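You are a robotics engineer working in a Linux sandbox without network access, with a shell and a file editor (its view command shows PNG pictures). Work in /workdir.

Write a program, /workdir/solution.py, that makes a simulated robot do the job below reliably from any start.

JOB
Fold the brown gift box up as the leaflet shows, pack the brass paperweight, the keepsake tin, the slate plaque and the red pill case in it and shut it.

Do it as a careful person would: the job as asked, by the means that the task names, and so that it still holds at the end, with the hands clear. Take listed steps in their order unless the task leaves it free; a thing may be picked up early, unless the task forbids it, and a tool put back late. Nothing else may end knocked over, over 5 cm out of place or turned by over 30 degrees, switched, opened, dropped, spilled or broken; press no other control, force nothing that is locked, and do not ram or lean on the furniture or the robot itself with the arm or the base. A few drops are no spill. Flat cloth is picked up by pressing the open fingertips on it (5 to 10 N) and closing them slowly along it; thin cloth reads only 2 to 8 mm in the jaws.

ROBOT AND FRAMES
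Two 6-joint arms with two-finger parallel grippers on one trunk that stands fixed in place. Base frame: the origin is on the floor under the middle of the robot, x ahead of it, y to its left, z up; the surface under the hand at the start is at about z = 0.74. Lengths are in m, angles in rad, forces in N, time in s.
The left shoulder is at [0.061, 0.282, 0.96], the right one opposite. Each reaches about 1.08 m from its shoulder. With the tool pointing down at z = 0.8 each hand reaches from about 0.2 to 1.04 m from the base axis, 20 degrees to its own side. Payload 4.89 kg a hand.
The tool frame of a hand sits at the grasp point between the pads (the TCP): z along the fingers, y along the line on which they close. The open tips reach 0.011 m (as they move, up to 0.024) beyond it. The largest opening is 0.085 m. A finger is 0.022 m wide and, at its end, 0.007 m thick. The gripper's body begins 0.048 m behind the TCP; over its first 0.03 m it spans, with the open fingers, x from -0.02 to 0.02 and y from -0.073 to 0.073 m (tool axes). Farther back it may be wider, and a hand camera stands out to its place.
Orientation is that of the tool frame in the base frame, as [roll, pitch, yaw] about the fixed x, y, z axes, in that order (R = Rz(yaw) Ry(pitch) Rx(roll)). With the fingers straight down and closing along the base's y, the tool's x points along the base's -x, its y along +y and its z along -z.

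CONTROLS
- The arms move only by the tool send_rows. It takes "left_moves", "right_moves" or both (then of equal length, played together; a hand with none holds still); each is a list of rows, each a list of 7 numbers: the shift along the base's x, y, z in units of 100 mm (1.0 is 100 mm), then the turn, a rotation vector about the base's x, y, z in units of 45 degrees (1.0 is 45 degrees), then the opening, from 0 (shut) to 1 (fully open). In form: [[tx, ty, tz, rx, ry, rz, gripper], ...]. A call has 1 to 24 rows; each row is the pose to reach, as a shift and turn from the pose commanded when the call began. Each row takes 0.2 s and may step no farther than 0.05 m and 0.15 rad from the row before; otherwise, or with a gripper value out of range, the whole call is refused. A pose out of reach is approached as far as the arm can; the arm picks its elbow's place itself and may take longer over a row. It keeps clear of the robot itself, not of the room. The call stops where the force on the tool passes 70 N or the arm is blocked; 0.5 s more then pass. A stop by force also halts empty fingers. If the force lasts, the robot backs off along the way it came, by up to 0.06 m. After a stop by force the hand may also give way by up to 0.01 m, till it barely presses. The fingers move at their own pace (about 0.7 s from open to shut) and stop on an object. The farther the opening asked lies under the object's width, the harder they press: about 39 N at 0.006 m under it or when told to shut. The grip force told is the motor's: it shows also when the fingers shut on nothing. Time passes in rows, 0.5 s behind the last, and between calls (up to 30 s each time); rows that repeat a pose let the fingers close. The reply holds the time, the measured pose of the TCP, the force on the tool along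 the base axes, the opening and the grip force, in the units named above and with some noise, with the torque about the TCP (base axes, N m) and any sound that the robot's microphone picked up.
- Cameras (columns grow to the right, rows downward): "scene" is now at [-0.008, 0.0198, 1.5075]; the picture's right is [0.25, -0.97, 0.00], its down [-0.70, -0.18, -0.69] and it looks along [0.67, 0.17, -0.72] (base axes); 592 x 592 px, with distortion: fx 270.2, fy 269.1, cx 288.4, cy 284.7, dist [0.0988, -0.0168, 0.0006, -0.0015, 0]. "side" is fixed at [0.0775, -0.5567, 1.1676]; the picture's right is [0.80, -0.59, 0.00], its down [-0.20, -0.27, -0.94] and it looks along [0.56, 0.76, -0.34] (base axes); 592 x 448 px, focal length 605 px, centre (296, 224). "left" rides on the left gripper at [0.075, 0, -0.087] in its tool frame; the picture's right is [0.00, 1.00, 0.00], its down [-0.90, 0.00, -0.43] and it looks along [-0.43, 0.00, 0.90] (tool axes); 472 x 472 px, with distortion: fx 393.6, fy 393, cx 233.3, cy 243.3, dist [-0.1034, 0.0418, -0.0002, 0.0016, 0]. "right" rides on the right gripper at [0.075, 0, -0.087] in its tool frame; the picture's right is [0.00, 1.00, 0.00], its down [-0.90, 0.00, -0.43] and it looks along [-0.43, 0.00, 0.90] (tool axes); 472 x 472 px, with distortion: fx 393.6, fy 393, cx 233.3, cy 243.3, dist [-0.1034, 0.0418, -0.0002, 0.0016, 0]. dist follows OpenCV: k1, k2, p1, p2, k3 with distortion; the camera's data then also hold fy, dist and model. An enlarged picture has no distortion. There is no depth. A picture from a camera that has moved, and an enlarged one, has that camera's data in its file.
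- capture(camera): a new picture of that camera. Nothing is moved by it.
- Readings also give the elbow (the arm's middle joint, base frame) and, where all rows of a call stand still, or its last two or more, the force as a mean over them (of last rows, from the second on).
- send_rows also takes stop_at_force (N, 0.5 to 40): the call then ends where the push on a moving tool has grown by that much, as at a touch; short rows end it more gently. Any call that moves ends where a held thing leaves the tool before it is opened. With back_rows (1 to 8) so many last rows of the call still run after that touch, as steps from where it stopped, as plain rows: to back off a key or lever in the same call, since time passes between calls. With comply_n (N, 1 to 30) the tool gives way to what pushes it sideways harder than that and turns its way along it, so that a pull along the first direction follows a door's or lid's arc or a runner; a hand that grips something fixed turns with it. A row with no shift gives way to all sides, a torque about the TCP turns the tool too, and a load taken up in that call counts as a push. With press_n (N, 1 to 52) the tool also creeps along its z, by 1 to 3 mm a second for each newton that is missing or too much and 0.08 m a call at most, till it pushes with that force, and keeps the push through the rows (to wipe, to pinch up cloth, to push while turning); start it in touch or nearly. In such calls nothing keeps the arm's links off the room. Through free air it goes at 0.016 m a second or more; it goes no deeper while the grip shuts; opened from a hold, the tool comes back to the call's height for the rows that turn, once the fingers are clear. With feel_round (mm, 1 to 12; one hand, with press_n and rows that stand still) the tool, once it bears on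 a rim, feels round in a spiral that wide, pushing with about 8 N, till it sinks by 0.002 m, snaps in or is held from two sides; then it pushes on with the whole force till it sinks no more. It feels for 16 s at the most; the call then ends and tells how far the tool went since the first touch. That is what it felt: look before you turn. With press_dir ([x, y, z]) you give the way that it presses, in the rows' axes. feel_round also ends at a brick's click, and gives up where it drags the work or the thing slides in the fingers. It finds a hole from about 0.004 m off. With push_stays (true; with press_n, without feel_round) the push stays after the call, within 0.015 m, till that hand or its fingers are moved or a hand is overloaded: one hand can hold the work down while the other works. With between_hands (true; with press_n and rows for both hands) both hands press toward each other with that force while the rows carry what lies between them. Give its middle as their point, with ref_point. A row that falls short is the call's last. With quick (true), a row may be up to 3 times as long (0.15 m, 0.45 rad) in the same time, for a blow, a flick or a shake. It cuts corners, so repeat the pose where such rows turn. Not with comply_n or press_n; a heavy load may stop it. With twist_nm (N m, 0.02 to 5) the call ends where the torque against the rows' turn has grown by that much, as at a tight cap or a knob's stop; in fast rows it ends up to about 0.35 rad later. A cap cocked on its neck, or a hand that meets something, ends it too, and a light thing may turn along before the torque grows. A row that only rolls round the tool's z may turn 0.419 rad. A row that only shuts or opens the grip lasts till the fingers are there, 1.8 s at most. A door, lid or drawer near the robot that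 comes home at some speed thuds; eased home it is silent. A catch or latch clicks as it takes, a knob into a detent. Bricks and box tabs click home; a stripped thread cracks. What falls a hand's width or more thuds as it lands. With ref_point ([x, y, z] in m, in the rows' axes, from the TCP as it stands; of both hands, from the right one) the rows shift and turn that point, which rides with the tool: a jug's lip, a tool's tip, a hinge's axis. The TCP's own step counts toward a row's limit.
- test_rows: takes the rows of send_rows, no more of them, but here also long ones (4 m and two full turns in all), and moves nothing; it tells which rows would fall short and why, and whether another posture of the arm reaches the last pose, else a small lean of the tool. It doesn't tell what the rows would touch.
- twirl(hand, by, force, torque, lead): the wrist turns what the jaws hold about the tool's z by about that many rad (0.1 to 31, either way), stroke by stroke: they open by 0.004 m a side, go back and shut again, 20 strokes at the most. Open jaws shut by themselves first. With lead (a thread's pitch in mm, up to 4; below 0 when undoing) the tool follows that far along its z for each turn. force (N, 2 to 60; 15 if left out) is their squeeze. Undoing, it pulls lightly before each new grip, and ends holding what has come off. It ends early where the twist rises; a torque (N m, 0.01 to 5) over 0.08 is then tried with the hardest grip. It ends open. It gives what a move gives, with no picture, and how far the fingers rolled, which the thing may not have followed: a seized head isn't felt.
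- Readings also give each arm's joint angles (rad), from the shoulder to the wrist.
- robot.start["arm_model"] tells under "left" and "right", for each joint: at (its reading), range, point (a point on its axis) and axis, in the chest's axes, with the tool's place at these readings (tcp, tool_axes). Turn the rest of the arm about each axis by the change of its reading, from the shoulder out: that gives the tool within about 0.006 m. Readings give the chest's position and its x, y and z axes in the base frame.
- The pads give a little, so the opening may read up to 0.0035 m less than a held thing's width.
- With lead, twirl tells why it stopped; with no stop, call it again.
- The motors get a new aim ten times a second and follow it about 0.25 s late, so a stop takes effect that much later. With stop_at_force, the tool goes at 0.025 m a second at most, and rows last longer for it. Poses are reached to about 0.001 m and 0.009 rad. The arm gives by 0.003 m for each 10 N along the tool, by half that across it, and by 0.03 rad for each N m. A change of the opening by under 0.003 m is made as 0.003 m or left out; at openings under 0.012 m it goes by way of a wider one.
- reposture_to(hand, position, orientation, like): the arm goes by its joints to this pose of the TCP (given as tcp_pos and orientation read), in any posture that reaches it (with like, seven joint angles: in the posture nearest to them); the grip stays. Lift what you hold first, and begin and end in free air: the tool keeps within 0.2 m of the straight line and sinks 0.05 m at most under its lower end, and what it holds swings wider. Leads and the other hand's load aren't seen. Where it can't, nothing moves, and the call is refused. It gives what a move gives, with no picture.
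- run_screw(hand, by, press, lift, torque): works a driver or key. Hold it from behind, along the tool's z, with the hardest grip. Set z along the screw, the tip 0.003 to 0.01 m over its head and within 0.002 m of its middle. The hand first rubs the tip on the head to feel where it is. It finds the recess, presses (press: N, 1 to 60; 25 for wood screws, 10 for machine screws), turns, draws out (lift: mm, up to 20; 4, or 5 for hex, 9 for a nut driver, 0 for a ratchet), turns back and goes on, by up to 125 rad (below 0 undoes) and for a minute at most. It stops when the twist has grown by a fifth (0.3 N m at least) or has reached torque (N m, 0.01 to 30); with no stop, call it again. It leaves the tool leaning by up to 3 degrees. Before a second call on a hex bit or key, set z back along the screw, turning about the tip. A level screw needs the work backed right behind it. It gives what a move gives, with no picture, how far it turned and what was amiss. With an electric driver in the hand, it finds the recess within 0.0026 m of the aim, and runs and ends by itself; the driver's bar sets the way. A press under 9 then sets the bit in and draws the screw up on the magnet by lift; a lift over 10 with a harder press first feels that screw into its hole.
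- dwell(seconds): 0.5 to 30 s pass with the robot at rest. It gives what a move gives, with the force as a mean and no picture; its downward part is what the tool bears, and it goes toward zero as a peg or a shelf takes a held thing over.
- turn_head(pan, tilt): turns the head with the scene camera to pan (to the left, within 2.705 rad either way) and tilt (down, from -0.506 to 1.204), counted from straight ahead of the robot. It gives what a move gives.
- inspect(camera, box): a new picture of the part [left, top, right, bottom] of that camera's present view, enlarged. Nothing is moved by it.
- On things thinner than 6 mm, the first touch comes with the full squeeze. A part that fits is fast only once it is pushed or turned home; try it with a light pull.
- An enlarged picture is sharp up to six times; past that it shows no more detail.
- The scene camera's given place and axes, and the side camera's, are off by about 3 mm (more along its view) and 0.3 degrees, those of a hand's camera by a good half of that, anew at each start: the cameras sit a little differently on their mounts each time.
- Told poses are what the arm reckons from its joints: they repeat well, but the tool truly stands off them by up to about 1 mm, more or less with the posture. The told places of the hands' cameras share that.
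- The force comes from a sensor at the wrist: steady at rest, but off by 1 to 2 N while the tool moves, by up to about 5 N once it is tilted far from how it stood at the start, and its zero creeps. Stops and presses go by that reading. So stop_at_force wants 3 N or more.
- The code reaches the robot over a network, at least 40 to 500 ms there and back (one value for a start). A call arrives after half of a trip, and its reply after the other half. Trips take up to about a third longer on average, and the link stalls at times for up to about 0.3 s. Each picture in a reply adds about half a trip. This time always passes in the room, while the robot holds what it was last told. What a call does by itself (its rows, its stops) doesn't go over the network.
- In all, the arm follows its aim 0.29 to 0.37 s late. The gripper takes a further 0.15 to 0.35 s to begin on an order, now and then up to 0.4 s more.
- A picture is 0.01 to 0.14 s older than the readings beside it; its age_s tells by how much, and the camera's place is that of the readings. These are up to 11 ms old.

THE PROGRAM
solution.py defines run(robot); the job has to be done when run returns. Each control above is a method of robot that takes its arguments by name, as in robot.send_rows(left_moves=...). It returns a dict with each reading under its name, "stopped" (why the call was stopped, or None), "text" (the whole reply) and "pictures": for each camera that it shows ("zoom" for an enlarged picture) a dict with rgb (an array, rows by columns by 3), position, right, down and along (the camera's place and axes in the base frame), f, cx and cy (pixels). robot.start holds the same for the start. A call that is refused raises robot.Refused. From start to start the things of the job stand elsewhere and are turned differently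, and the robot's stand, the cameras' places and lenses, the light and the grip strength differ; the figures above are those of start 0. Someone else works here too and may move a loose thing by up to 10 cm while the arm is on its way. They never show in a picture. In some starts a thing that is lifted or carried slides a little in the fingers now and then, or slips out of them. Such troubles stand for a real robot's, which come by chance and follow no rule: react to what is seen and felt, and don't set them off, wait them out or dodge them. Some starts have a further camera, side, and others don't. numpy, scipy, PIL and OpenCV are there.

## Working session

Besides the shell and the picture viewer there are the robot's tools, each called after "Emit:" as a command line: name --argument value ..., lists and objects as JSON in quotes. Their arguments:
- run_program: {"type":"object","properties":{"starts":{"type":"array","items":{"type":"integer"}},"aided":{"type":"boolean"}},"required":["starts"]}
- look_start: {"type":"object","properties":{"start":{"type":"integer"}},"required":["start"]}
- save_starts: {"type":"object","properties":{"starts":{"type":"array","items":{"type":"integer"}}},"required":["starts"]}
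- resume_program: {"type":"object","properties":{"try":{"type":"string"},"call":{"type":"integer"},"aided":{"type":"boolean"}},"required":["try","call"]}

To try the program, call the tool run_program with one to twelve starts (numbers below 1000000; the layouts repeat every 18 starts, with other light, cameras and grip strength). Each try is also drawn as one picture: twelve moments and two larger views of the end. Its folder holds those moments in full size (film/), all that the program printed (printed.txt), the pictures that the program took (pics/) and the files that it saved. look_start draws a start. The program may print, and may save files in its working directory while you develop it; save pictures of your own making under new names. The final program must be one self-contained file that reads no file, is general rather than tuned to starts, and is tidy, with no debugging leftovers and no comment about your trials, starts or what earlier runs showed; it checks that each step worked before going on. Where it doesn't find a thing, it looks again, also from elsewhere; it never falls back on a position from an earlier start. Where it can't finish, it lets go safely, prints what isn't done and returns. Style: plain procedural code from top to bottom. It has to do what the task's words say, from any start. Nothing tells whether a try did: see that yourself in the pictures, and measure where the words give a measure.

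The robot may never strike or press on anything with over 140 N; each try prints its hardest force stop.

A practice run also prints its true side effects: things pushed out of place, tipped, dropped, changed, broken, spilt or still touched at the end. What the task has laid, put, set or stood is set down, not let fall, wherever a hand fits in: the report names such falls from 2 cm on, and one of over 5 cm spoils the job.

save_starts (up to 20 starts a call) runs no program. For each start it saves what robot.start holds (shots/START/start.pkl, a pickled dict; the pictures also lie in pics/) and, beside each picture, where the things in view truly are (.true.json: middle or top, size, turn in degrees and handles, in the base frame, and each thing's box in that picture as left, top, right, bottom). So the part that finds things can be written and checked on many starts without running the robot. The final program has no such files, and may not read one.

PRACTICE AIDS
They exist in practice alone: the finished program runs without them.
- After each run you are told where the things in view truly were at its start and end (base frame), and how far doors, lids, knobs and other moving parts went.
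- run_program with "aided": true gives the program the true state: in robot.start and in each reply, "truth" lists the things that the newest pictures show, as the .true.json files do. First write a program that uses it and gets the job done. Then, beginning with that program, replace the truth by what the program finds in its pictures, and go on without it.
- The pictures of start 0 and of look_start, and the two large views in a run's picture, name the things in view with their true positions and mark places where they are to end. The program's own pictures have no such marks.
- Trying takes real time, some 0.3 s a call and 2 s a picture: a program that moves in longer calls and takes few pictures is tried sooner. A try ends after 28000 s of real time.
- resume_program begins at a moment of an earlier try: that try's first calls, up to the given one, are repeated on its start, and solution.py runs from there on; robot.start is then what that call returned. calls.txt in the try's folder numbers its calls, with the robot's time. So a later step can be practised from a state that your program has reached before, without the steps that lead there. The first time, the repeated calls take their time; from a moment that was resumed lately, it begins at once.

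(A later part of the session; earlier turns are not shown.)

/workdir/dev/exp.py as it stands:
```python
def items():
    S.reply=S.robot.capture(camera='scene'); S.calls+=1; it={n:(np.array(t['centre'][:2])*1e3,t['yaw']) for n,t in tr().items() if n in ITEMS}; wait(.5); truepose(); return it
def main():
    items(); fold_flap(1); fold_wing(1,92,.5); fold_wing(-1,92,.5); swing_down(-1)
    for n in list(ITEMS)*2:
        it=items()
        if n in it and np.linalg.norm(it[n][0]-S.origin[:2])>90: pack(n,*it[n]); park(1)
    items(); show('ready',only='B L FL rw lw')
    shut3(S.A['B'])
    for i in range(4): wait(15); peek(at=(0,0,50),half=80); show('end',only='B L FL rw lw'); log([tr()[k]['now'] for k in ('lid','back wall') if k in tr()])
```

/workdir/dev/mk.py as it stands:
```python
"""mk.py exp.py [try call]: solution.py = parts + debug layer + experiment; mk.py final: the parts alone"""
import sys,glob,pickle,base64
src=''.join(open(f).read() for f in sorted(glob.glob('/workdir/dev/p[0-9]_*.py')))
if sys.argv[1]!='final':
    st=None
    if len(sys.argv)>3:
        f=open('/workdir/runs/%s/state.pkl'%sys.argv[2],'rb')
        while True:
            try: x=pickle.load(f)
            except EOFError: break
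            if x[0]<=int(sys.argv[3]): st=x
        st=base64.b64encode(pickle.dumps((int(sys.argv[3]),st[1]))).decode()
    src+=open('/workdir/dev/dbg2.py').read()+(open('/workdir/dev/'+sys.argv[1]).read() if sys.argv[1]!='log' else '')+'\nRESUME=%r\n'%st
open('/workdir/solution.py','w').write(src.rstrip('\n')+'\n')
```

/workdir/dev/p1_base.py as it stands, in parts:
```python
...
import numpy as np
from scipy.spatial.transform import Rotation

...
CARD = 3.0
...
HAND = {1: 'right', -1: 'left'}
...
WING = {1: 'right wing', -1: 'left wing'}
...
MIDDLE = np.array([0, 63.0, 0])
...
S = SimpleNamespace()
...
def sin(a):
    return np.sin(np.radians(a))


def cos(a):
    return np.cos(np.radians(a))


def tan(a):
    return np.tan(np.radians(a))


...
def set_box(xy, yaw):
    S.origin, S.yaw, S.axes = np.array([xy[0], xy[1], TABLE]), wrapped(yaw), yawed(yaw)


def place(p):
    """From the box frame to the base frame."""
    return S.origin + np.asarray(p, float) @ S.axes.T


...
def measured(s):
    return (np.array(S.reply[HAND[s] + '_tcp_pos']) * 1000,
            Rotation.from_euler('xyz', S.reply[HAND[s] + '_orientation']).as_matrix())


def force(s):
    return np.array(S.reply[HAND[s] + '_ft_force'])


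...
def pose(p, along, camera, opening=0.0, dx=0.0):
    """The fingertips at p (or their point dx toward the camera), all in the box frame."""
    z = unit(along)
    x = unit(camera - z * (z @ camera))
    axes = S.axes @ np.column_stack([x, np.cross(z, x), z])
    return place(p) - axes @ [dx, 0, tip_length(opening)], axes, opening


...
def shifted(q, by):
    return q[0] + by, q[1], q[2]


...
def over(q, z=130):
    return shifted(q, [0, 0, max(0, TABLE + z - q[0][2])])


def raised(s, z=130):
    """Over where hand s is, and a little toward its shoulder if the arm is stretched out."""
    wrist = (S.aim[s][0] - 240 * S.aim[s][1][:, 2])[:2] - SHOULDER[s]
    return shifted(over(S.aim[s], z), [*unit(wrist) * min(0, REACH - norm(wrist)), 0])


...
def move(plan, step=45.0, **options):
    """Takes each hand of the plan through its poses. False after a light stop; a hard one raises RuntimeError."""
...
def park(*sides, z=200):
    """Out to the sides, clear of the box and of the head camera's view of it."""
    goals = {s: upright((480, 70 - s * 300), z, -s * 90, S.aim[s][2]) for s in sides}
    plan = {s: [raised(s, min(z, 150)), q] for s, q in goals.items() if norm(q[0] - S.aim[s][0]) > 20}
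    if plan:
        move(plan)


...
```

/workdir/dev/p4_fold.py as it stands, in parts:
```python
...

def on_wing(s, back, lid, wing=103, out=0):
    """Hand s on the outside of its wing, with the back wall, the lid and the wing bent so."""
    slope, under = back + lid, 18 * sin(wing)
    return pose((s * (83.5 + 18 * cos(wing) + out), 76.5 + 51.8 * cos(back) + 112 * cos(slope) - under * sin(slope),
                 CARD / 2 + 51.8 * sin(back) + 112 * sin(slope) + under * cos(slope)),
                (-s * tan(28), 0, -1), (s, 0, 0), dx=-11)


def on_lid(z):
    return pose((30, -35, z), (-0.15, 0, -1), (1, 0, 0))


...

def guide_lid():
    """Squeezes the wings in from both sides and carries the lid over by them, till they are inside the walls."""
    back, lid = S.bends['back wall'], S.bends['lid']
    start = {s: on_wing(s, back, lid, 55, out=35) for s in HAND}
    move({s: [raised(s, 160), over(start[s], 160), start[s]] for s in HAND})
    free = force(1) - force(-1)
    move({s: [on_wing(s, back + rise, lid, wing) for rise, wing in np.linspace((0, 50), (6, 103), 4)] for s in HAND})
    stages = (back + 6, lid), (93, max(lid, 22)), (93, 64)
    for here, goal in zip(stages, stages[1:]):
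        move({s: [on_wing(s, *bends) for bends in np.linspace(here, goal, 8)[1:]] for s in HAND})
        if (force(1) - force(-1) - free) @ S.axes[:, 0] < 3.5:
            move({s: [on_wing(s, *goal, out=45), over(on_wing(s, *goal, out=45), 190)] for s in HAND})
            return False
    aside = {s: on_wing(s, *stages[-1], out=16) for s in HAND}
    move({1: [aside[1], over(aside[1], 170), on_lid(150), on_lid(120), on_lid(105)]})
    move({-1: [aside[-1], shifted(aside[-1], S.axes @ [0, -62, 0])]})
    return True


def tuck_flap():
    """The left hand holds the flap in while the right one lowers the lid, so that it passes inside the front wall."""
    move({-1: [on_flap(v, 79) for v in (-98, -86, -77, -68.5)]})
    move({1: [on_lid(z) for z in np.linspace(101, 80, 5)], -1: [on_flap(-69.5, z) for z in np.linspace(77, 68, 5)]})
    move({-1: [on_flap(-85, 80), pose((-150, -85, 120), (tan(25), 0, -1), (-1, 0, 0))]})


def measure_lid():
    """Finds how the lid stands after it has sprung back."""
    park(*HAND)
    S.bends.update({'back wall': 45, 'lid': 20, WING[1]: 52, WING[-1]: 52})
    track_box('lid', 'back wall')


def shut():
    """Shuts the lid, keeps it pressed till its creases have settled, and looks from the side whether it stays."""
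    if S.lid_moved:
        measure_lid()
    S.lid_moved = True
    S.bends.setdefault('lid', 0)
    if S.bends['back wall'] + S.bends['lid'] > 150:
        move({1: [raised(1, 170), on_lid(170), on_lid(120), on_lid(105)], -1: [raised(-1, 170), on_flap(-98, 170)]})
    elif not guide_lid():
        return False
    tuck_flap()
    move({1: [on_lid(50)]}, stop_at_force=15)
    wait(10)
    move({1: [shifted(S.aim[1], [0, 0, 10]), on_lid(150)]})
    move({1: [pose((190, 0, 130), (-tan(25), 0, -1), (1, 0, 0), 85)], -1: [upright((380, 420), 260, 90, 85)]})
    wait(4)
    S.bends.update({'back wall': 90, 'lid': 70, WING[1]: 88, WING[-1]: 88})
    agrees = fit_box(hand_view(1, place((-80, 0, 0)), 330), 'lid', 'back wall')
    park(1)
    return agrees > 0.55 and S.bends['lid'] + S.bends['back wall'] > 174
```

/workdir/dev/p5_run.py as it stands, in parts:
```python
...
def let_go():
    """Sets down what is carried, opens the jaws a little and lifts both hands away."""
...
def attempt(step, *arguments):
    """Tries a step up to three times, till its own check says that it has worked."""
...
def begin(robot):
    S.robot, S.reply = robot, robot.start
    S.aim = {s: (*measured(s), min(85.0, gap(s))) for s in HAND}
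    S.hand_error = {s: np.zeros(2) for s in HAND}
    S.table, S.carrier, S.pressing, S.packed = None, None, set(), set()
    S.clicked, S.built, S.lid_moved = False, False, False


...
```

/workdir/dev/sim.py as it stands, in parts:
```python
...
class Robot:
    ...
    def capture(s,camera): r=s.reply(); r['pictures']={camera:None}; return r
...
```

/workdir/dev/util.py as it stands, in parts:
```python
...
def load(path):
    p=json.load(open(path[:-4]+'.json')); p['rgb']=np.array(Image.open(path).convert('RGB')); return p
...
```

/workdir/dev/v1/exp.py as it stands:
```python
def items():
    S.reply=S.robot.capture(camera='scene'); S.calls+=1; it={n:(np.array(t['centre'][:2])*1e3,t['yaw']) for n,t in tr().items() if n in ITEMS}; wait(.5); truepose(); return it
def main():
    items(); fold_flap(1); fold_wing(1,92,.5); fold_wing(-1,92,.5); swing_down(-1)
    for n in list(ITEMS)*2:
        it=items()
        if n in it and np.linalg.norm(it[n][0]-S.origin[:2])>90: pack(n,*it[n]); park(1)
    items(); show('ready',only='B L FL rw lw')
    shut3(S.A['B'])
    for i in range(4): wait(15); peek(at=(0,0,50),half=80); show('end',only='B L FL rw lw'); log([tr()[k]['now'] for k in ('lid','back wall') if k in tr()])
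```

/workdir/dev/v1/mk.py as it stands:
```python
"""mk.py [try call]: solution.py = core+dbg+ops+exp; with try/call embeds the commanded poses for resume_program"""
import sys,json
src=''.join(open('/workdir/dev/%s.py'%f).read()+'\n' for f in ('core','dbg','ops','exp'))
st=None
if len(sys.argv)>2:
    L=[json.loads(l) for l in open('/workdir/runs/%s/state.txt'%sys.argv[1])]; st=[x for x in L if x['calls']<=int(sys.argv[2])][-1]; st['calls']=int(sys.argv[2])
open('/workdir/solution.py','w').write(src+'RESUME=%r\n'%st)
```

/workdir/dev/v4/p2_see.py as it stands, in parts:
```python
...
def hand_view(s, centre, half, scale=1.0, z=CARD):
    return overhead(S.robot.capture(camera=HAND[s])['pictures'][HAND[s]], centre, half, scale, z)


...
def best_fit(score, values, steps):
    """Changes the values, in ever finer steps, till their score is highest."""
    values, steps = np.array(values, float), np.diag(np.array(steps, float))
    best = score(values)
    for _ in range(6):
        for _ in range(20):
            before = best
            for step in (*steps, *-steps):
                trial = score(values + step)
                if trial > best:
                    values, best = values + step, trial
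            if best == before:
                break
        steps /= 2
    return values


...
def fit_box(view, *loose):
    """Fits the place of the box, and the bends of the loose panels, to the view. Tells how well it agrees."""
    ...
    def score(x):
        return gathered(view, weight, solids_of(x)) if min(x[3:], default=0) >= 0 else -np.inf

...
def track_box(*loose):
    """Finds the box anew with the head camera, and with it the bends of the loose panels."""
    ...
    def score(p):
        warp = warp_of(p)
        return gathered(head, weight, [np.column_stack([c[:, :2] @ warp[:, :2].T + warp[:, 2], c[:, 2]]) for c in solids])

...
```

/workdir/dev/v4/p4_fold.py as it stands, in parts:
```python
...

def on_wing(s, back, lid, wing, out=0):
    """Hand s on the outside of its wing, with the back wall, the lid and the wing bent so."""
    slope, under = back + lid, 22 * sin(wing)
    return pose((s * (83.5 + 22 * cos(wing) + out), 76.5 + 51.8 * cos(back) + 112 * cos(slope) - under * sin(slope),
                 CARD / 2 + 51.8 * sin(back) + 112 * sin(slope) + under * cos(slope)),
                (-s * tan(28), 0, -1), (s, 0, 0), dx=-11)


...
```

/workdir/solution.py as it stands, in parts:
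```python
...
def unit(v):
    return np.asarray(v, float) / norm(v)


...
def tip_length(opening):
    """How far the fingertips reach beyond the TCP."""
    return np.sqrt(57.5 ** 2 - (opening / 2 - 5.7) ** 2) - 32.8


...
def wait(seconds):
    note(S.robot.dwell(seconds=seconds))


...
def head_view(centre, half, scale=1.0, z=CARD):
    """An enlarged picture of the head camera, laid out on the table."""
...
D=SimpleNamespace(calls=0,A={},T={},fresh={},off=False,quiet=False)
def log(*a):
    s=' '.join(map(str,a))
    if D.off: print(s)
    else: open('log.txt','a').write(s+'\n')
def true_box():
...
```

```bash
cd /workdir; python3 - <<'EOF'
p='dev/p4_fold.py'; s=open(p).read()
a=s.index('def on_wing'); b=s.index('def on_lid')
s=s[:a]+'''def on_wing(s, back, lid, wing=98, out=0):
    """Hand s on the outside of its wing, with the back wall, the lid and the wing bent so."""
    back = min(back, 93)
    slope, under = back + lid, 22 * sin(wing)
    return pose((s * (83.5 + 22 * cos(wing) + out), 76.5 + 51.8 * cos(back) + 112 * cos(slope) - under * sin(slope),
                 CARD / 2 + 51.8 * sin(back) + 112 * sin(slope) + under * cos(slope)),
                (-s * tan(28), 0, -1), (s, 0, 0), dx=-11)


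'''+s[b:]
a=s.index('def guide_lid'); b=s.index('def tuck_flap')
s=s[:a]+'''def measure_lid():
    """Finds how the lid stands. The head camera looks square on it, so the right hand's has to tell its slope."""
    def fitted(lid):
        set_box(*lies)
        S.bends['lid'] = lid
        return fit_box(view, 'back wall')

    park(*HAND)
    S.bends.update({'back wall': 45, 'lid': 20, WING[1]: 52, WING[-1]: 52})
    track_box('lid', 'back wall')
    move({1: [raised(1, 260), pose((145, 80, 310), (-tan(15), 0, -1), (1, 0, 0), 85)]})
    lies, view = (S.origin, S.yaw), hand_view(1, place(MIDDLE), 310)
    return fitted(max(range(0, 97, 8), key=fitted)) > 0.6


def guide_lid():
    """Squeezes the wings in from both sides and carries the lid over by them, till they are inside the walls.

    The fingers rise as they close in, or the lid would ride up over them.
    """
    back, lid = S.bends['back wall'], S.bends['lid']
    start = {s: on_wing(s, back, lid, 55, out=35) for s in HAND}
    move({s: [raised(s, 160), over(start[s], 160), start[s]] for s in HAND})
    free = force(1) - force(-1)
    move({s: [on_wing(s, back + rise, lid, wing) for rise, wing in ((0, 50), (6, 65), (11, 80), (14, 98))] for s in HAND})
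    stages = (back + 14, lid), (93, max(lid, 22)), (93, 64)
    for here, goal in zip(stages, stages[1:]):
        move({s: [on_wing(s, *bends) for bends in np.linspace(here, goal, 8)[1:]] for s in HAND})
        if (force(1) - force(-1) - free) @ S.axes[:, 0] < 3:
            move({s: [on_wing(s, *goal, out=45), over(on_wing(s, *goal, out=45), 190)] for s in HAND})
            return False
    aside = {s: on_wing(s, *stages[-1], out=15) for s in HAND}
    move({1: [aside[1], over(aside[1], 170), on_lid(150), on_lid(120), on_lid(105)]})
    move({-1: [aside[-1], shifted(aside[-1], S.axes @ [0, -62, 0])]})
    return True


'''+s[b:]
a=s.index('def measure_lid',s.index('def tuck_flap')); b=s.index('def shut')
s=s[:a]+s[b:]
s=s.replace('''    if S.lid_moved:
        measure_lid()
    S.lid_moved = True
    S.bends.setdefault('lid', 0)
    if S.bends['back wall'] + S.bends['lid'] > 150:
        move({1: [raised(1, 170), on_lid(170)''','''    if not measure_lid():
        return False
    if S.bends['back wall'] + S.bends['lid'] > 148:
        move({1: [on_lid(170)''')
open(p,'w').write(s)
p='dev/p5_run.py'; s=open(p).read()
s=s.replace("S.clicked, S.built, S.lid_moved = False, False, False","S.clicked, S.built = False, False"); open(p,'w').write(s)
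p='dev/p2_see.py'; s=open(p).read()
s=s.replace('''    """Changes the values, in ever finer steps, till their score is highest."""
    values, steps = np.array(values, float), np.diag(np.array(steps, float))
    best = score(values)
    for _ in range(6):
        for _ in range(20):
            before = best
            for step in (*steps, *-steps):
                trial = score(values + step)
                if trial > best:
                    values, best = values + step, trial
            if best == before:
                break
        steps /= 2
    return values
''','''    """Changes the values till their score is highest: one by one in ever finer steps, and then all together."""
    values, steps = np.array(values, float), np.diag(np.array(steps, float))
    best = score(values)
    for fineness in (1, 2, 4, 8, 16, 32):
        for _ in range(20):
            before = best
            for step in (*steps / fineness, *-steps / fineness):
                trial = score(values + step)
                if trial > best:
                    values, best = values + step, trial
            if best == before:
                break
    simplex = np.vstack([values, values + steps / 4])
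    return minimize(lambda x: -score(x), values, method='Nelder-Mead', options={'initial_simplex': simplex, 'maxfev': 250}).x
''')
open(p,'w').write(s)
p='dev/p1_base.py'; s=open(p).read()
s=s.replace("from scipy.spatial","from scipy.optimize import minimize\nfrom scipy.spatial"); open(p,'w').write(s)
EOF
sed -n '/^def shut/,$p' dev/p4_fold.py
cat > dev/e27.py <<'EOF'

_measure=measure_lid
def measure_lid():
    r=_measure(); d=DB.pop(0) if DB else (0,0)
    S.bends['back wall']+=d[0]; set_box(S.origin[:2]+S.axes[:2,0]*d[1],S.yaw); log('   measured',S.bends['back wall'],S.bends['lid'],r)
    return r
def run(robot):
    begin(robot)
    S.pressing=set()
    S.aim={s:(*measured(s),S.aim[s][2]) for s in HAND}
    print(attempt(shut)); let_go()
DB=[(-7,0),(7,0)]
EOF
python3 dev/mk.py e27.py 053_start146 244; python3 -c "import ast;ast.parse(open('solution.py').read())"
```

```text
def shut():
    """Shuts the lid, keeps it pressed till its creases have settled, and looks from the side whether it stays."""
    if not measure_lid():
        return False
    if S.bends['back wall'] + S.bends['lid'] > 148:
        move({1: [on_lid(170), on_lid(120), on_lid(105)], -1: [raised(-1, 170), on_flap(-98, 170)]})
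    elif not guide_lid():
        return False
    tuck_flap()
    move({1: [on_lid(50)]}, stop_at_force=15)
    wait(10)
    move({1: [shifted(S.aim[1], [0, 0, 10]), on_lid(150)]})
    move({1: [pose((190, 0, 130), (-tan(25), 0, -1), (1, 0, 0), 85)], -1: [upright((380, 420), 260, 90, 85)]})
    wait(4)
    S.bends.update({'back wall': 90, 'lid': 70, WING[1]: 88, WING[-1]: 88})
    agrees = fit_box(hand_view(1, place((-80, 0, 0)), 330), 'lid', 'back wall')
    park(1)
    return agrees > 0.55 and S.bends['lid'] + S.bends['back wall'] > 174
```

Emit:
resume_program --try "053_start146" --call 244 --aided true

```text
start 146: the program ran to its end; ended at 612 s after 27 calls; force stops 0; side effects: none; picture: runs/062_start146/film.png
truly, at the start (base frame, m): brown gift box middle [0.534, 0.082, 0.741], turned -95.0 degrees; brass paperweight middle [0.603, -0.203, 0.748], turned 76.0 degrees; brown gift box inside top [0.536, 0.082, 0.743], turned -95.0 degrees; keepsake tin middle [0.497, -0.188, 0.749], turned -98.0 degrees; slate plaque middle [0.695, -0.197, 0.748], turned -159.0 degrees; red pill case middle [0.77, -0.308, 0.748], turned -66.0 degrees; blue column middle [0.598, -0.51, 0.767], turned -90.0 degrees; gold star middle [0.488, -0.53, 0.77], turned -90.0 degrees; wide foot ring middle [0.648, -0.565, 0.747], turned -90.0 degrees; silver collar middle [0.563, -0.57, 0.746], turned -90.0 degrees; brown gift box left side middle [0.543, 0.194, 0.741], turned to -0.0 degrees (shut 90.0, open 0.0); brown gift box left front ear middle [0.441, 0.202, 0.741], turned to -0.0 degrees (shut 90.0, open 0.0); brown gift box left back ear middle [0.644, 0.186, 0.741], turned to 0.0 degrees (shut 90.0, open 0.0); award plinth middle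 [0.6, -0.665, 0.798], turned -90.0 degrees; brown gift box front wall middle [0.432, 0.091, 0.741], turned to -0.0 degrees (shut 90.0, open 0.0); brown gift box back wall middle [0.636, 0.074, 0.741], turned to -0.0 degrees (shut 90.0, open 0.0)
truly, at the end (base frame, m): brown gift box middle [0.456, 0.062, 0.741], turned -89.0 degrees; brass paperweight middle [0.489, 0.064, 0.751], turned 6.0 degrees; brown gift box inside top [0.458, 0.062, 0.743], turned -89.0 degrees; keepsake tin middle [0.432, 0.065, 0.752], turned -178.0 degrees; slate plaque middle [0.458, 0.116, 0.751], turned 180.0 degrees; red pill case middle [0.459, 0.014, 0.751], turned 0.0 degrees; brown gift box right lid wing middle [0.61, -0.029, 0.84], turned to 53.1 degrees (shut 90.0, open 0.0); brown gift box left lid wing middle [0.608, 0.159, 0.84], turned to 51.7 degrees (shut 90.0, open 0.0); brown gift box right side middle [0.458, -0.024, 0.767], turned to 89.6 degrees (shut 90.0, open 0.0); brown gift box left side middle [0.455, 0.149, 0.767], turned to 89.8 degrees (shut 90.0, open 0.0); brown gift box right back ear middle [0.533, 0.005, 0.767], turned to 85.5 degrees (shut 90.0, open 0.0); brown gift box left back ear middle [0.531, 0.122, 0.767], turned to 85.8 degrees (shut 90.0, open 0.0); wheel guard middle [0.568, 0.635, 0.773], turned 0.0 degrees; brown gift box left front ear middle [0.382, 0.118, 0.767], turned to 89.6 degrees (shut 90.0, open 0.0); brown gift box lid flap middle [0.648, 0.066, 0.896], turned to 91.2 degrees (shut 90.0, open 0.0); brown gift box wall top middle [0.383, 0.061, 0.792], turned to 93.2 degrees (shut 90.0, open 0.0)
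truly, parts that move: brown gift box left side turns from 90 (shut) to 0 (open) degrees: -0 at the start, -0 to 89.8 on the way, 89.8 at the end; brown gift box left front ear turns from 90 (shut) to 0 (open) degrees: -0 at the start, -0 to 89.6 on the way, 89.6 at the end; brown gift box left back ear turns from 90 (shut) to 0 (open) degrees: 0 at the start, 0 to 90 on the way, 85.8 at the end; brown gift box front wall turns from 90 (shut) to 0 (open) degrees: -0 at the start, -0 to 89.5 on the way, 89.5 at the end; brown gift box back wall turns from 90 (shut) to 0 (open) degrees: -0 at the start, -0 to 56.5 on the way, 56.5 at the end; brown gift box left lid wing turns from 90 (shut) to 0 (open) degrees: 51.6 at the start, 51.6 to 51.8 on the way, 51.7 at the end; brown gift box right lid wing turns from 90 (shut) to 0 (open) degrees: 53.1 at the start, 53.1 to 53.4 on the way, 53.1 at the end; brown gift box right side turns from 90 (shut) to 0 (open) degrees: 89.6 at the start, 89.6 to 89.6 on the way, 89.6 at the end
False
```

```bash
cd /workdir; awk '/fit#/{if(last!=""&&$1!=k)print last; last=$0;k=$1;next}{if(last!="")print last;last="";print}' runs/062_start146/log.txt | cut -c1-200
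```

```text
== shut  #244
#245 t554 park:5 T=93 RS=90 LS=90 rf=90 lf=90 rb=85 lb=86 rw=53 lw=52 @467,61,-91 
  fit#246 466.9,63.7,-91.3 moved [ 1.4  0.9 -0.1] a=0.92 err [-2.3 -0.2] -0.3 L=6(None) B=30(None)
#247 t557 measure_lid:10 FL=91 
  fit#248 467.0,61.8,-90.3 moved [ 0.1 -1.9  0.9] a=0.95 err [-0.5 -0. ] 0.7 B=36(None)
   measured 29.49193735231877 0 True
#249 t565 guide_lid:7 B=36 
#250 t567 guide_lid:9 B=52 
#251 t569 guide_lid:12 rb=90 lb=90 L=35 @458,60,-91 
#252 t570 guide_lid:14 I=86 rb=85 lb=86 L=11 
  FAILED
#253 t572 park:5 
  fit#254 457.3,62.9,-91.1 moved [-9.7  1.1 -0.8] a=0.92 err [-2.6 -0.8] -1.1 L=15(None) B=31(None)
#255 t575 measure_lid:10 
  fit#256 457.8,61.5,-90.2 moved [ 0.6 -1.5  0.9] a=0.96 err [-1.1 -0.2] -0.2 B=38(None)
   measured 45.381012777873785 8 True
#257 t583 guide_lid:7 B=36 
#258 t585 guide_lid:9 
#259 t587 guide_lid:12 F=90 
#260 t589 guide_lid:14 
  FAILED
#261 t591 park:5 
  fit#262 456.6,62.8,-91.1 moved [-1.2  1.4 -0.9] a=0.89 err [-2.5 -1.5] -1.1 L=12(None) B=34(None)
#263 t594 measure_lid:10 
  fit#264 458.0,61.1,-90.0 moved [ 1.4 -1.7  1. ] a=0.95 err [-0.8  0. ] -0.0 B=38(None)
   measured 37.89823746655885 8 True
#265 t602 guide_lid:7 
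#266 t604 guide_lid:9 B=56 rb=87 lb=88 L=16 @458,61,-90 R3,0,-2 
#267 t606 guide_lid:12 rb=90 lb=90 L=38 @457,62,-89 
#268 t608 guide_lid:14 rb=86 lb=86 L=13 L2,-0,-1 
  FAILED
#269 t609 let_go:5 
#270 t610 let_go:6 
#271 t612 park:5 
```

```bash
cd /workdir; python3 - <<'EOF'
import json,glob
f=sorted(glob.glob('shots/2/pics/*scene*.true.json'))[0]
T=json.load(open(f)); T=T if isinstance(T,list) else T.get('things',T)
for x in T:
    if 'right lid wing' in x['name']: print(x)
EOF
```

```text
{'name': 'brown gift box right lid wing', 'centre': [0.727, -0.035, 0.741], 'handles': [[0.738, -0.051, 0.741]], 'moves': 'turns', 'axis': [-1.0, 0.08, 0.0], 'pivot': [0.726, -0.015, 0.741], 'now': 0.0, 'shut_open': [90.0, 0.0], 'box': [280, 279, 292, 303]}
```

```bash
cd /workdir; cat > dev/e30.py <<'EOF'

def run(robot):
    begin(robot)
    S.pressing=set()
    S.aim={s:(*measured(s),S.aim[s][2]) for s in HAND}
    def now(k): return D.T[k]['now']
    def ow(s,back,lid,wing,depth,out=0):
        back=min(back,93); slope, under = back + lid, depth * sin(wing)
        return pose((s * (83.5 + depth * cos(wing) + out), 76.5 + 51.8 * cos(back) + 112 * cos(slope) - under * sin(slope),
                 CARD / 2 + 51.8 * sin(back) + 112 * sin(slope) + under * cos(slope)),(-s * tan(28), 0, -1), (s, 0, 0), dx=-11)
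    def rel(s):
        w=D.fresh.get(HAND[s]+' lid wing')
        if w is None: return None
        p,ax=measured(s); d=p+ax@[-11,0,tip_length(0)]-np.array(w['pivot'])*1e3; a=unit(w['axis'])*-s*-1
        a=a*np.sign(a[2]); n=np.cross(S.axes[:,0],a)
        return np.array([w['now'],d@a+71,d@n,np.degrees(np.arctan2(a[2],a@S.axes[:,1]))])
    def tell(t): log('   TEST',t,'[W along depth slope]',rel(1),rel(-1),'F %.1f'%((force(1)-force(-1))@S.axes[:,0]),'box',true_box() and true_box()[0])
    def grab(depth,dB,du,goals=()):
        park(*HAND); head_view(place(MIDDLE),310); xy,yaw=true_box(); set_box(xy,yaw); set_box(xy+S.axes[:2,0]*du,yaw)
        w=D.fresh['right lid wing']; a=unit(w['axis']); a=a*np.sign(a[2]); slope=np.degrees(np.arctan2(a[2],a@S.axes[:,1]))
        lid=D.fresh['lid']['now'] if 'lid' in D.fresh else D.T.get('lid',{'now':0})['now']; back=slope-lid+dB
        log('   TEST ----',depth,'dB',dB,'du',du,'B %.1f L %.1f'%(back-dB,lid))
        start={s:ow(s,back-5,lid,52,depth,35) for s in HAND}
        move({s:[raised(s,160),over(start[s],160),start[s]] for s in HAND})
        here=(back-5,lid,52)
        for g in [(back+25,lid,54),(back+45,lid,98),*goals]:
            move({s:[ow(s,*b,depth) for b in np.linspace(here,g,6)] for s in HAND}); here=(min(g[0],93),*g[1:]); tell(np.array(g))
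        if goals: move({s:[ow(s,*here,depth,45),over(ow(s,*here,depth,45),190)] for s in HAND})
        else: move({s:[ow(s,*b,depth) for b in np.linspace(here,(back,lid,98),6)]+[start[s]] for s in HAND})
    for dB,du in ((0,0),(-7,0),(7,0),(0,4)): grab(25,dB,du)
    grab(25,0,0,[(93,32,98)])
    for dB,du in ((0,0),(-6,0),(6,-3)): grab(25,dB,du)
    grab(25,0,0,[(93,32,98),(93,64,98)])
EOF
python3 dev/mk.py e30.py 053_start146 244; python3 -c "import ast;ast.parse(open('solution.py').read())"
```

```text
(no output)
```

Emit:
resume_program --try "053_start146" --call 244 --aided true

```text
start 146: the program ran to its end; ended at 675 s after 57 calls; force stops 0; side effects: none; picture: runs/063_start146/film.png
truly, at the start (base frame, m): brown gift box middle [0.534, 0.082, 0.741], turned -95.0 degrees; brass paperweight middle [0.603, -0.203, 0.748], turned 76.0 degrees; brown gift box inside top [0.536, 0.082, 0.743], turned -95.0 degrees; keepsake tin middle [0.497, -0.188, 0.749], turned -98.0 degrees; slate plaque middle [0.695, -0.197, 0.748], turned -159.0 degrees; red pill case middle [0.77, -0.308, 0.748], turned -66.0 degrees; blue column middle [0.598, -0.51, 0.767], turned -90.0 degrees; gold star middle [0.488, -0.53, 0.77], turned -90.0 degrees; wide foot ring middle [0.648, -0.565, 0.747], turned -90.0 degrees; silver collar middle [0.563, -0.57, 0.746], turned -90.0 degrees; brown gift box left side middle [0.543, 0.194, 0.741], turned to -0.0 degrees (shut 90.0, open 0.0); brown gift box left front ear middle [0.441, 0.202, 0.741], turned to -0.0 degrees (shut 90.0, open 0.0); brown gift box left back ear middle [0.644, 0.186, 0.741], turned to 0.0 degrees (shut 90.0, open 0.0); award plinth middle [0.6, -0.665, 0.798],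 turned -90.0 degrees; brown gift box front wall middle [0.432, 0.091, 0.741], turned to -0.0 degrees (shut 90.0, open 0.0); brown gift box back wall middle [0.636, 0.074, 0.741], turned to -0.0 degrees (shut 90.0, open 0.0)
truly, at the end (base frame, m): brown gift box middle [0.466, 0.06, 0.741], turned -91.0 degrees; brass paperweight middle [0.499, 0.06, 0.751], turned 4.0 degrees; brown gift box inside top [0.468, 0.06, 0.743], turned -91.0 degrees; keepsake tin middle [0.441, 0.063, 0.752], turned -180.0 degrees; slate plaque middle [0.469, 0.113, 0.751], turned 178.0 degrees; red pill case middle [0.467, 0.012, 0.751], turned -2.0 degrees; brown gift box left lid wing middle [0.469, 0.142, 0.802], turned to 87.8 degrees (shut 90.0, open 0.0); brown gift box right lid wing middle [0.466, -0.023, 0.802], turned to 87.6 degrees (shut 90.0, open 0.0); brown gift box left side middle [0.467, 0.146, 0.767], turned to 89.8 degrees (shut 90.0, open 0.0); brown gift box right side middle [0.464, -0.027, 0.767], turned to 89.6 degrees (shut 90.0, open 0.0); brown gift box lid flap middle [0.404, 0.061, 0.825], turned to 91.2 degrees (shut 90.0, open 0.0); brown gift box left front ear middle [0.393, 0.118, 0.767], turned to 89.6 degrees (shut 90.0, open 0.0); brown gift box lid middle [0.478, 0.059, 0.819], turned to 71.1 degrees (shut 90.0, open 0.0); brown gift box right front ear middle [0.391, 0.004, 0.767], turned to 89.6 degrees (shut 90.0, open 0.0); brown gift box wall top middle [0.392, 0.061, 0.792], turned to 93.2 degrees (shut 90.0, open 0.0); brown gift box left back ear middle [0.54, 0.116, 0.767], turned to 89.5 degrees (shut 90.0, open 0.0)
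truly, parts that move: brown gift box left side turns from 90 (shut) to 0 (open) degrees: -0 at the start, -0 to 89.8 on the way, 89.8 at the end; brown gift box left front ear turns from 90 (shut) to 0 (open) degrees: -0 at the start, -0 to 89.6 on the way, 89.6 at the end; brown gift box left back ear turns from 90 (shut) to 0 (open) degrees: 0 at the start, 0 to 90 on the way, 89.5 at the end; brown gift box front wall turns from 90 (shut) to 0 (open) degrees: -0 at the start, -0 to -0 on the way, -0 at the end; brown gift box back wall turns from 90 (shut) to 0 (open) degrees: -0 at the start, -0 to 82.7 on the way, 78.6 at the end; brown gift box left lid wing turns from 90 (shut) to 0 (open) degrees: 51.6 at the start, 51.6 to 95.9 on the way, 87.8 at the end; brown gift box right lid wing turns from 90 (shut) to 0 (open) degrees: 53.1 at the start, 53.1 to 96.4 on the way, 87.6 at the end; brown gift box right side turns from 90 (shut) to 0 (open) degrees: 89.6 at the start, 89.6 to 89.6 on the way, 89.6 at the end
```

```bash
cd /workdir; grep 'TEST\|!!' runs/063_start146/log.txt | cut -c1-220; cat runs/063_start146/printed.txt
```

```text
   TEST ---- 25 dB 0 du 0 B 36.1 L 0.0
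   TEST [61.1  0.  54. ] [W along depth slope] [ 53.3 112.2  15.2  63.9] [ 52.5 112.7  13.4  63.9] F -0.0 box [467.4  60.8]
   TEST [81.1  0.  98. ] [W along depth slope] [ 93.5 113.6  18.4  84.9] [ 92.4 113.2  16.5  84.9] F 12.4 box [466.6  60.6]
   TEST ---- 25 dB -7 du 0 B 37.8 L 0.3
   TEST [55.8  0.3 54. ] [W along depth slope] [ 53.5 113.   15.   58.5] [ 52.8 113.1  14.2  58.5] F -0.9 box [468.4  60.6]
   TEST [75.8  0.3 98. ] [W along depth slope] [ 92.5 113.5  17.4  79.6] [ 91.9 112.9  17.4  79.6] F 12.6 box [468.1  60.7]
   TEST ---- 25 dB 7 du 0 B 34.0 L -0.0
   TEST [66. -0. 54.] [W along depth slope] [ 56.7 112.   19.1  67. ] [ 57.5 111.4  18.9  67. ] F 0.5 box [469.9  60.4]
   TEST [86. -0. 98.] [W along depth slope] [ 93.6 112.9  22.3  87.7] [ 93.3 112.4  23.2  87.7] F 9.7 box [468.1  60.7]
   TEST ---- 25 dB 0 du 4 B 37.4 L 0.3
   TEST [62.4  0.3 54. ] [W along depth slope] [ 53.6 113.5  13.4  65.7] [ 54.9 112.4  14.7  65.7] F -0.6 box [470.1  59.7]
   TEST [82.4  0.3 98. ] [W along depth slope] [ 89.4 112.9  16.3  86. ] [ 95.2 112.4  18.8  86. ] F 12.9 box [467.6  59.3]
   TEST ---- 25 dB 0 du 0 B 37.8 L 0.3
   TEST [62.8  0.3 54. ] [W along depth slope] [ 54.1 113.   16.6  65.2] [ 55.4 111.8  16.5  65.2] F -0.2 box [470.1  60.7]
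   TEST [82.8  0.3 98. ] [W along depth slope] [ 92.5 112.7  21.   85.4] [ 94.1 112.4  20.4  85.4] F 10.6 box [469.6  60.6]
   TEST [93 32 98] [W along depth slope] [ 94.4 113.6  22.5 126.1] [ 94.9 112.9  21.8 126.1] F 9.1 box [469.   60.7]
   TEST ---- 25 dB 0 du 0 B 10.9 L 35.7
   TEST [35.9 35.7 54. ] [W along depth slope] [ 53.9 103.5  16.6  66.5] [ 55.1 103.9  15.5  66.5] F -0.2 box [468.1  60.7]
   TEST [55.9 35.7 98. ] [W along depth slope] [ 92.8 103.9  19.4  87.7] [ 93.1 103.7  18.7  87.7] F 10.4 box [468.1  60.7]
   TEST ---- 25 dB -6 du 0 B 30.3 L 11.8
   TEST [49.3 11.8 54. ] [W along depth slope] [ 53.9 112.5  17.   63.2] [ 55.1 112.4  15.9  63.2] F -0.9 box [469.1  60.7]
   TEST [69.3 11.8 98. ] [W along depth slope] [ 92.4 113.7  18.2  84.3] [ 92.8 113.5  17.5  84.3] F 11.0 box [469.1  60.4]
   TEST ---- 25 dB 6 du -3 B 29.6 L 11.7
   TEST [60.6 11.7 54. ] [W along depth slope] [ 55.6 112.4  18.8  75. ] [ 55.1 112.7  14.   75. ] F -0.3 box [470.4  61.6]
   TEST [80.6 11.7 98. ] [W along depth slope] [ 96.4 113.5  22.6  94.6] [ 90.9 112.5  17.6  94.6] F 10.5 box [467.1  60.7]
   TEST ---- 25 dB 0 du 0 B 37.2 L 12.3
   TEST [62.2 12.3 54. ] [W along depth slope] [ 55.4 112.7  16.7  76.7] [ 55.8 112.8  16.5  76.7] F -0.9 box [469.4  58.8]
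   TEST [82.2 12.3 98. ] [W along depth slope] [ 92.6 113.9  20.3  96.3] [ 93.5 113.1  20.5  96.3] F 10.0 box [465.6  59.3]
   TEST [93 32 98] [W along depth slope] [ 94.6 113.9  21.2 126.9] [ 95.4 113.6  21.5 126.9] F 8.3 box [465.7  59.3]
   TEST [93 64 98] [W along depth slope] [ 94.7 114.4  19.8 158.8] [ 95.9 114.3  20.7 158.8] F 7.5 box [465.7  59.3]
```

```bash
cd /workdir; python3 - <<'EOF'
p='dev/p4_fold.py'; s=open(p).read()
s=s.replace("def on_wing(s, back, lid, wing=98, out=0):","def on_wing(s, back, lid, wing, out=0):").replace("22 * sin(wing)","25 * sin(wing)").replace("22 * cos(wing)","25 * cos(wing)")
s=s.replace("    return fitted(max(range(0, 97, 8), key=fitted)) > 0.6\n","    fitted(max(range(0, 97, 8), key=fitted))\n")
s=s.replace("    if not measure_lid():\n        return False\n","    measure_lid()\n")
a=s.index('def guide_lid'); b=s.index('def tuck_flap')
s=s[:a]+'''def guide_lid():
    """Carries the lid over by its wings, till they are inside the walls.

    The fingertips rise under the slanting wings, which settle on them, and squeeze them in once they bear the lid.
    """
    def carried(here, goal):
        return {s: [on_wing(s, *bends) for bends in np.linspace(here, goal, 6)] for s in HAND}

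    back, lid = S.bends['back wall'], S.bends['lid']
    under = back - 5, lid, 52
    stages = (back + 25, lid, 54), (back + 45, lid, 98), (93, max(lid, 32), 98), (93, 64, 98)
    start = {s: on_wing(s, *under, out=35) for s in HAND}
    move({s: [raised(s, 160), over(start[s], 160), start[s]] for s in HAND})
    free = force(1) - force(-1)
    move(carried(under, stages[0]))
    for here, goal in zip(stages, stages[1:]):
        move(carried(here, goal))
        if (force(1) - force(-1) - free) @ S.axes[:, 0] < 3:
            move({s: [on_wing(s, *goal, out=45), over(on_wing(s, *goal, out=45), 190)] for s in HAND})
            return False
    aside = {s: on_wing(s, *stages[-1], out=15) for s in HAND}
    move({1: [aside[1], over(aside[1], 170), on_lid(150), on_lid(120), on_lid(105)]})
    move({-1: [aside[-1], shifted(aside[-1], S.axes @ [0, -62, 0])]})
    return True


'''+s[b:]
open(p,'w').write(s)
EOF
cat > dev/e27.py <<'EOF'

_measure=measure_lid
def measure_lid():
    _measure(); d=DB.pop(0) if DB else (0,0)
    S.bends['back wall']+=d[0]; set_box(S.origin[:2]+S.axes[:2,0]*d[1],S.yaw); log('   measured',S.bends['back wall'],S.bends['lid'])
_tuck=tuck_flap
def tuck_flap():
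    if SKIP and SKIP.pop(): move({-1:[pose((-150, -85, 120), (tan(25), 0, -1), (-1, 0, 0))]})
    else: _tuck()
def run(robot):
    begin(robot)
    S.pressing=set()
    S.aim={s:(*measured(s),S.aim[s][2]) for s in HAND}
    print(attempt(shut)); let_go(); wait(20); S.robot.capture(camera='scene')
DB=[(-22,0)]
SKIP=[1]
EOF
python3 dev/mk.py e27.py 053_start146 244; python3 -c "import ast;ast.parse(open('solution.py').read())"
```

```text
(no output)
```

Emit:
resume_program --try "053_start146" --call 244 --aided true

```text
start 146: the program ran to its end; ended at 676 s after 39 calls; force stops 0; side effects: none; picture: runs/064_start146/film.png
truly, at the start (base frame, m): brown gift box middle [0.534, 0.082, 0.741], turned -95.0 degrees; brass paperweight middle [0.603, -0.203, 0.748], turned 76.0 degrees; brown gift box inside top [0.536, 0.082, 0.743], turned -95.0 degrees; keepsake tin middle [0.497, -0.188, 0.749], turned -98.0 degrees; slate plaque middle [0.695, -0.197, 0.748], turned -159.0 degrees; red pill case middle [0.77, -0.308, 0.748], turned -66.0 degrees; blue column middle [0.598, -0.51, 0.767], turned -90.0 degrees; gold star middle [0.488, -0.53, 0.77], turned -90.0 degrees; wide foot ring middle [0.648, -0.565, 0.747], turned -90.0 degrees; silver collar middle [0.563, -0.57, 0.746], turned -90.0 degrees; brown gift box left side middle [0.543, 0.194, 0.741], turned to -0.0 degrees (shut 90.0, open 0.0); brown gift box left front ear middle [0.441, 0.202, 0.741], turned to -0.0 degrees (shut 90.0, open 0.0); brown gift box left back ear middle [0.644, 0.186, 0.741], turned to 0.0 degrees (shut 90.0, open 0.0); award plinth middle [0.6, -0.665, 0.798], turned -90.0 degrees; brown gift box front wall middle [0.432, 0.091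, 0.741], turned to -0.0 degrees (shut 90.0, open 0.0); brown gift box back wall middle [0.636, 0.074, 0.741], turned to -0.0 degrees (shut 90.0, open 0.0)
truly, at the end (base frame, m): brown gift box middle [0.464, 0.057, 0.741], turned -91.0 degrees; brass paperweight middle [0.495, 0.058, 0.751], turned 4.0 degrees; brown gift box inside top [0.466, 0.057, 0.743], turned -91.0 degrees; keepsake tin middle [0.438, 0.06, 0.752], turned -180.0 degrees; slate plaque middle [0.466, 0.111, 0.751], turned 178.0 degrees; red pill case middle [0.464, 0.009, 0.751], turned -2.0 degrees; brown gift box right side middle [0.462, -0.029, 0.767], turned to 89.6 degrees (shut 90.0, open 0.0); brown gift box right lid wing middle [0.466, -0.026, 0.77], turned to 87.9 degrees (shut 90.0, open 0.0); brown gift box left side middle [0.466, 0.144, 0.767], turned to 89.8 degrees (shut 90.0, open 0.0); brown gift box left lid wing middle [0.469, 0.14, 0.77], turned to 87.9 degrees (shut 90.0, open 0.0); brown gift box right back ear middle [0.536, -0.002, 0.767], turned to 89.6 degrees (shut 90.0, open 0.0); brown gift box left back ear middle [0.538, 0.114, 0.767], turned to 89.6 degrees (shut 90.0, open 0.0); wheel guard middle [0.568, 0.635, 0.773], turned 0.0 degrees; brown gift box left front ear middle [0.392, 0.116, 0.767], turned to 89.6 degrees (shut 90.0, open 0.0); brown gift box lid middle [0.47, 0.057, 0.789], turned to 93.5 degrees (shut 90.0, open 0.0); brown gift box wall top middle [0.39, 0.059, 0.792], turned to 93.2 degrees (shut 90.0, open 0.0)
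truly, parts that move: brown gift box left side turns from 90 (shut) to 0 (open) degrees: -0 at the start, -0 to 89.8 on the way, 89.8 at the end; brown gift box left front ear turns from 90 (shut) to 0 (open) degrees: -0 at the start, -0 to 89.6 on the way, 89.6 at the end; brown gift box left back ear turns from 90 (shut) to 0 (open) degrees: 0 at the start, 0 to 90 on the way, 89.6 at the end; brown gift box front wall turns from 90 (shut) to 0 (open) degrees: -0 at the start, -0 to 89.5 on the way, 89.5 at the end; brown gift box back wall turns from 90 (shut) to 0 (open) degrees: -0 at the start, -0 to 89.2 on the way, 89.2 at the end; brown gift box left lid wing turns from 90 (shut) to 0 (open) degrees: 51.6 at the start, 51.6 to 93 on the way, 87.9 at the end; brown gift box right lid wing turns from 90 (shut) to 0 (open) degrees: 53.1 at the start, 53.1 to 93.6 on the way, 87.9 at the end; brown gift box right side turns from 90 (shut) to 0 (open) degrees: 89.6 at the start, 89.6 to 89.6 on the way, 89.6 at the end
True
```

```bash
cd /workdir; awk '/fit#/{if(last!=""&&$1!=k)print last; last=$0;k=$1;next}{if(last!="")print last;last="";print}' runs/064_start146/log.txt | cut -c1-200
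```

```text
== shut  #244
#245 t554 park:5 T=93 RS=90 LS=90 rf=90 lf=90 rb=85 lb=86 rw=53 lw=52 @467,61,-91 
  fit#246 466.9,63.7,-91.3 moved [ 1.4  0.9 -0.1] a=0.92 err [-2.3 -0.2] -0.3 L=6(None) B=30(None)
#247 t557 measure_lid:10 FL=91 
  fit#248 467.1,62.0,-90.4 moved [ 0.2 -1.7  0.8] a=0.95 err [-0.6  0.1] 0.6 B=37(None)
   measured 14.696011743744378 0
#249 t566 guide_lid:12 B=36 
#250 t568 guide_lid:14 B=42 
#251 t570 guide_lid:16 B=63 rb=88 lb=88 rw=88 lw=88 L-7,-1,-3 R10,1,-1 
#252 t572 guide_lid:16 rb=90 lb=90 L=39 rw=91 lw=91 @461,61,-91 L-7,1,0 R11,0,-1 
#253 t574 guide_lid:16 F=90 I=86 L=73 rw=94 lw=93 L-6,-2,0 R9,0,1 
#254 t577 guide_lid:21 rw=88 lw=88 @462,58,-90 
#255 t578 guide_lid:22 
#256 t580 tuck_flap:1 
#257 t582 shut:8 L=76 FL=88 R1,2,1 !!stopped in row 2 (right hand): the force on the tool changed by as much as was asked; the  
#258 t593 shut:9 R1,1,2 
#259 t594 shut:10 
#260 t597 shut:11 B=87 
#261 t602 shut:12 
  fit#262 460.4,58.8,-90.7 moved [-6.7 -3.1 -0.3] a=0.97 err [-1.2 -0.3] -0.3 L=74(75.8) B=89(87.0)
#263 t605 park:5 
  FAILED
#264 t607 park:5 
  fit#265 460.0,60.7,-90.4 moved [-0.4  1.9  0.3] a=0.77 err [-3.  -0.7] -0.4 L=204(75.8) B=88(None)
#266 t610 measure_lid:10 
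  fit#267 462.4,59.7,-90.3 moved [ 2.4 -1.   0.1] a=0.91 err [-2.1  1.7] -0.3 B=91(None)
   measured 90.84016741639778 72
#268 t619 shut:4 
#269 t621 tuck_flap:2 FL=91 @464,57,-91 
#270 t623 tuck_flap:3 L=82 
#271 t625 tuck_flap:4 
#272 t627 shut:8 B=89 L=93 
#273 t638 shut:9 
#274 t640 shut:10 
#275 t642 shut:11 
#276 t647 shut:12 
  fit#277 462.5,58.4,-91.1 moved [ 0.1 -1.4 -0.8] a=0.98 err [-1.  -1.2] 0.0 L=91(93.5) B=89(89.2)
#278 t650 park:5 
#279 t651 let_go:5 
#280 t652 let_go:6 
#281 t655 park:5 
#282 t676 run:4 
```

```bash
cd /workdir; python3 dev/mk.py log; python3 -c "import ast;ast.parse(open('solution.py').read())"
```

```text
(no output)
```

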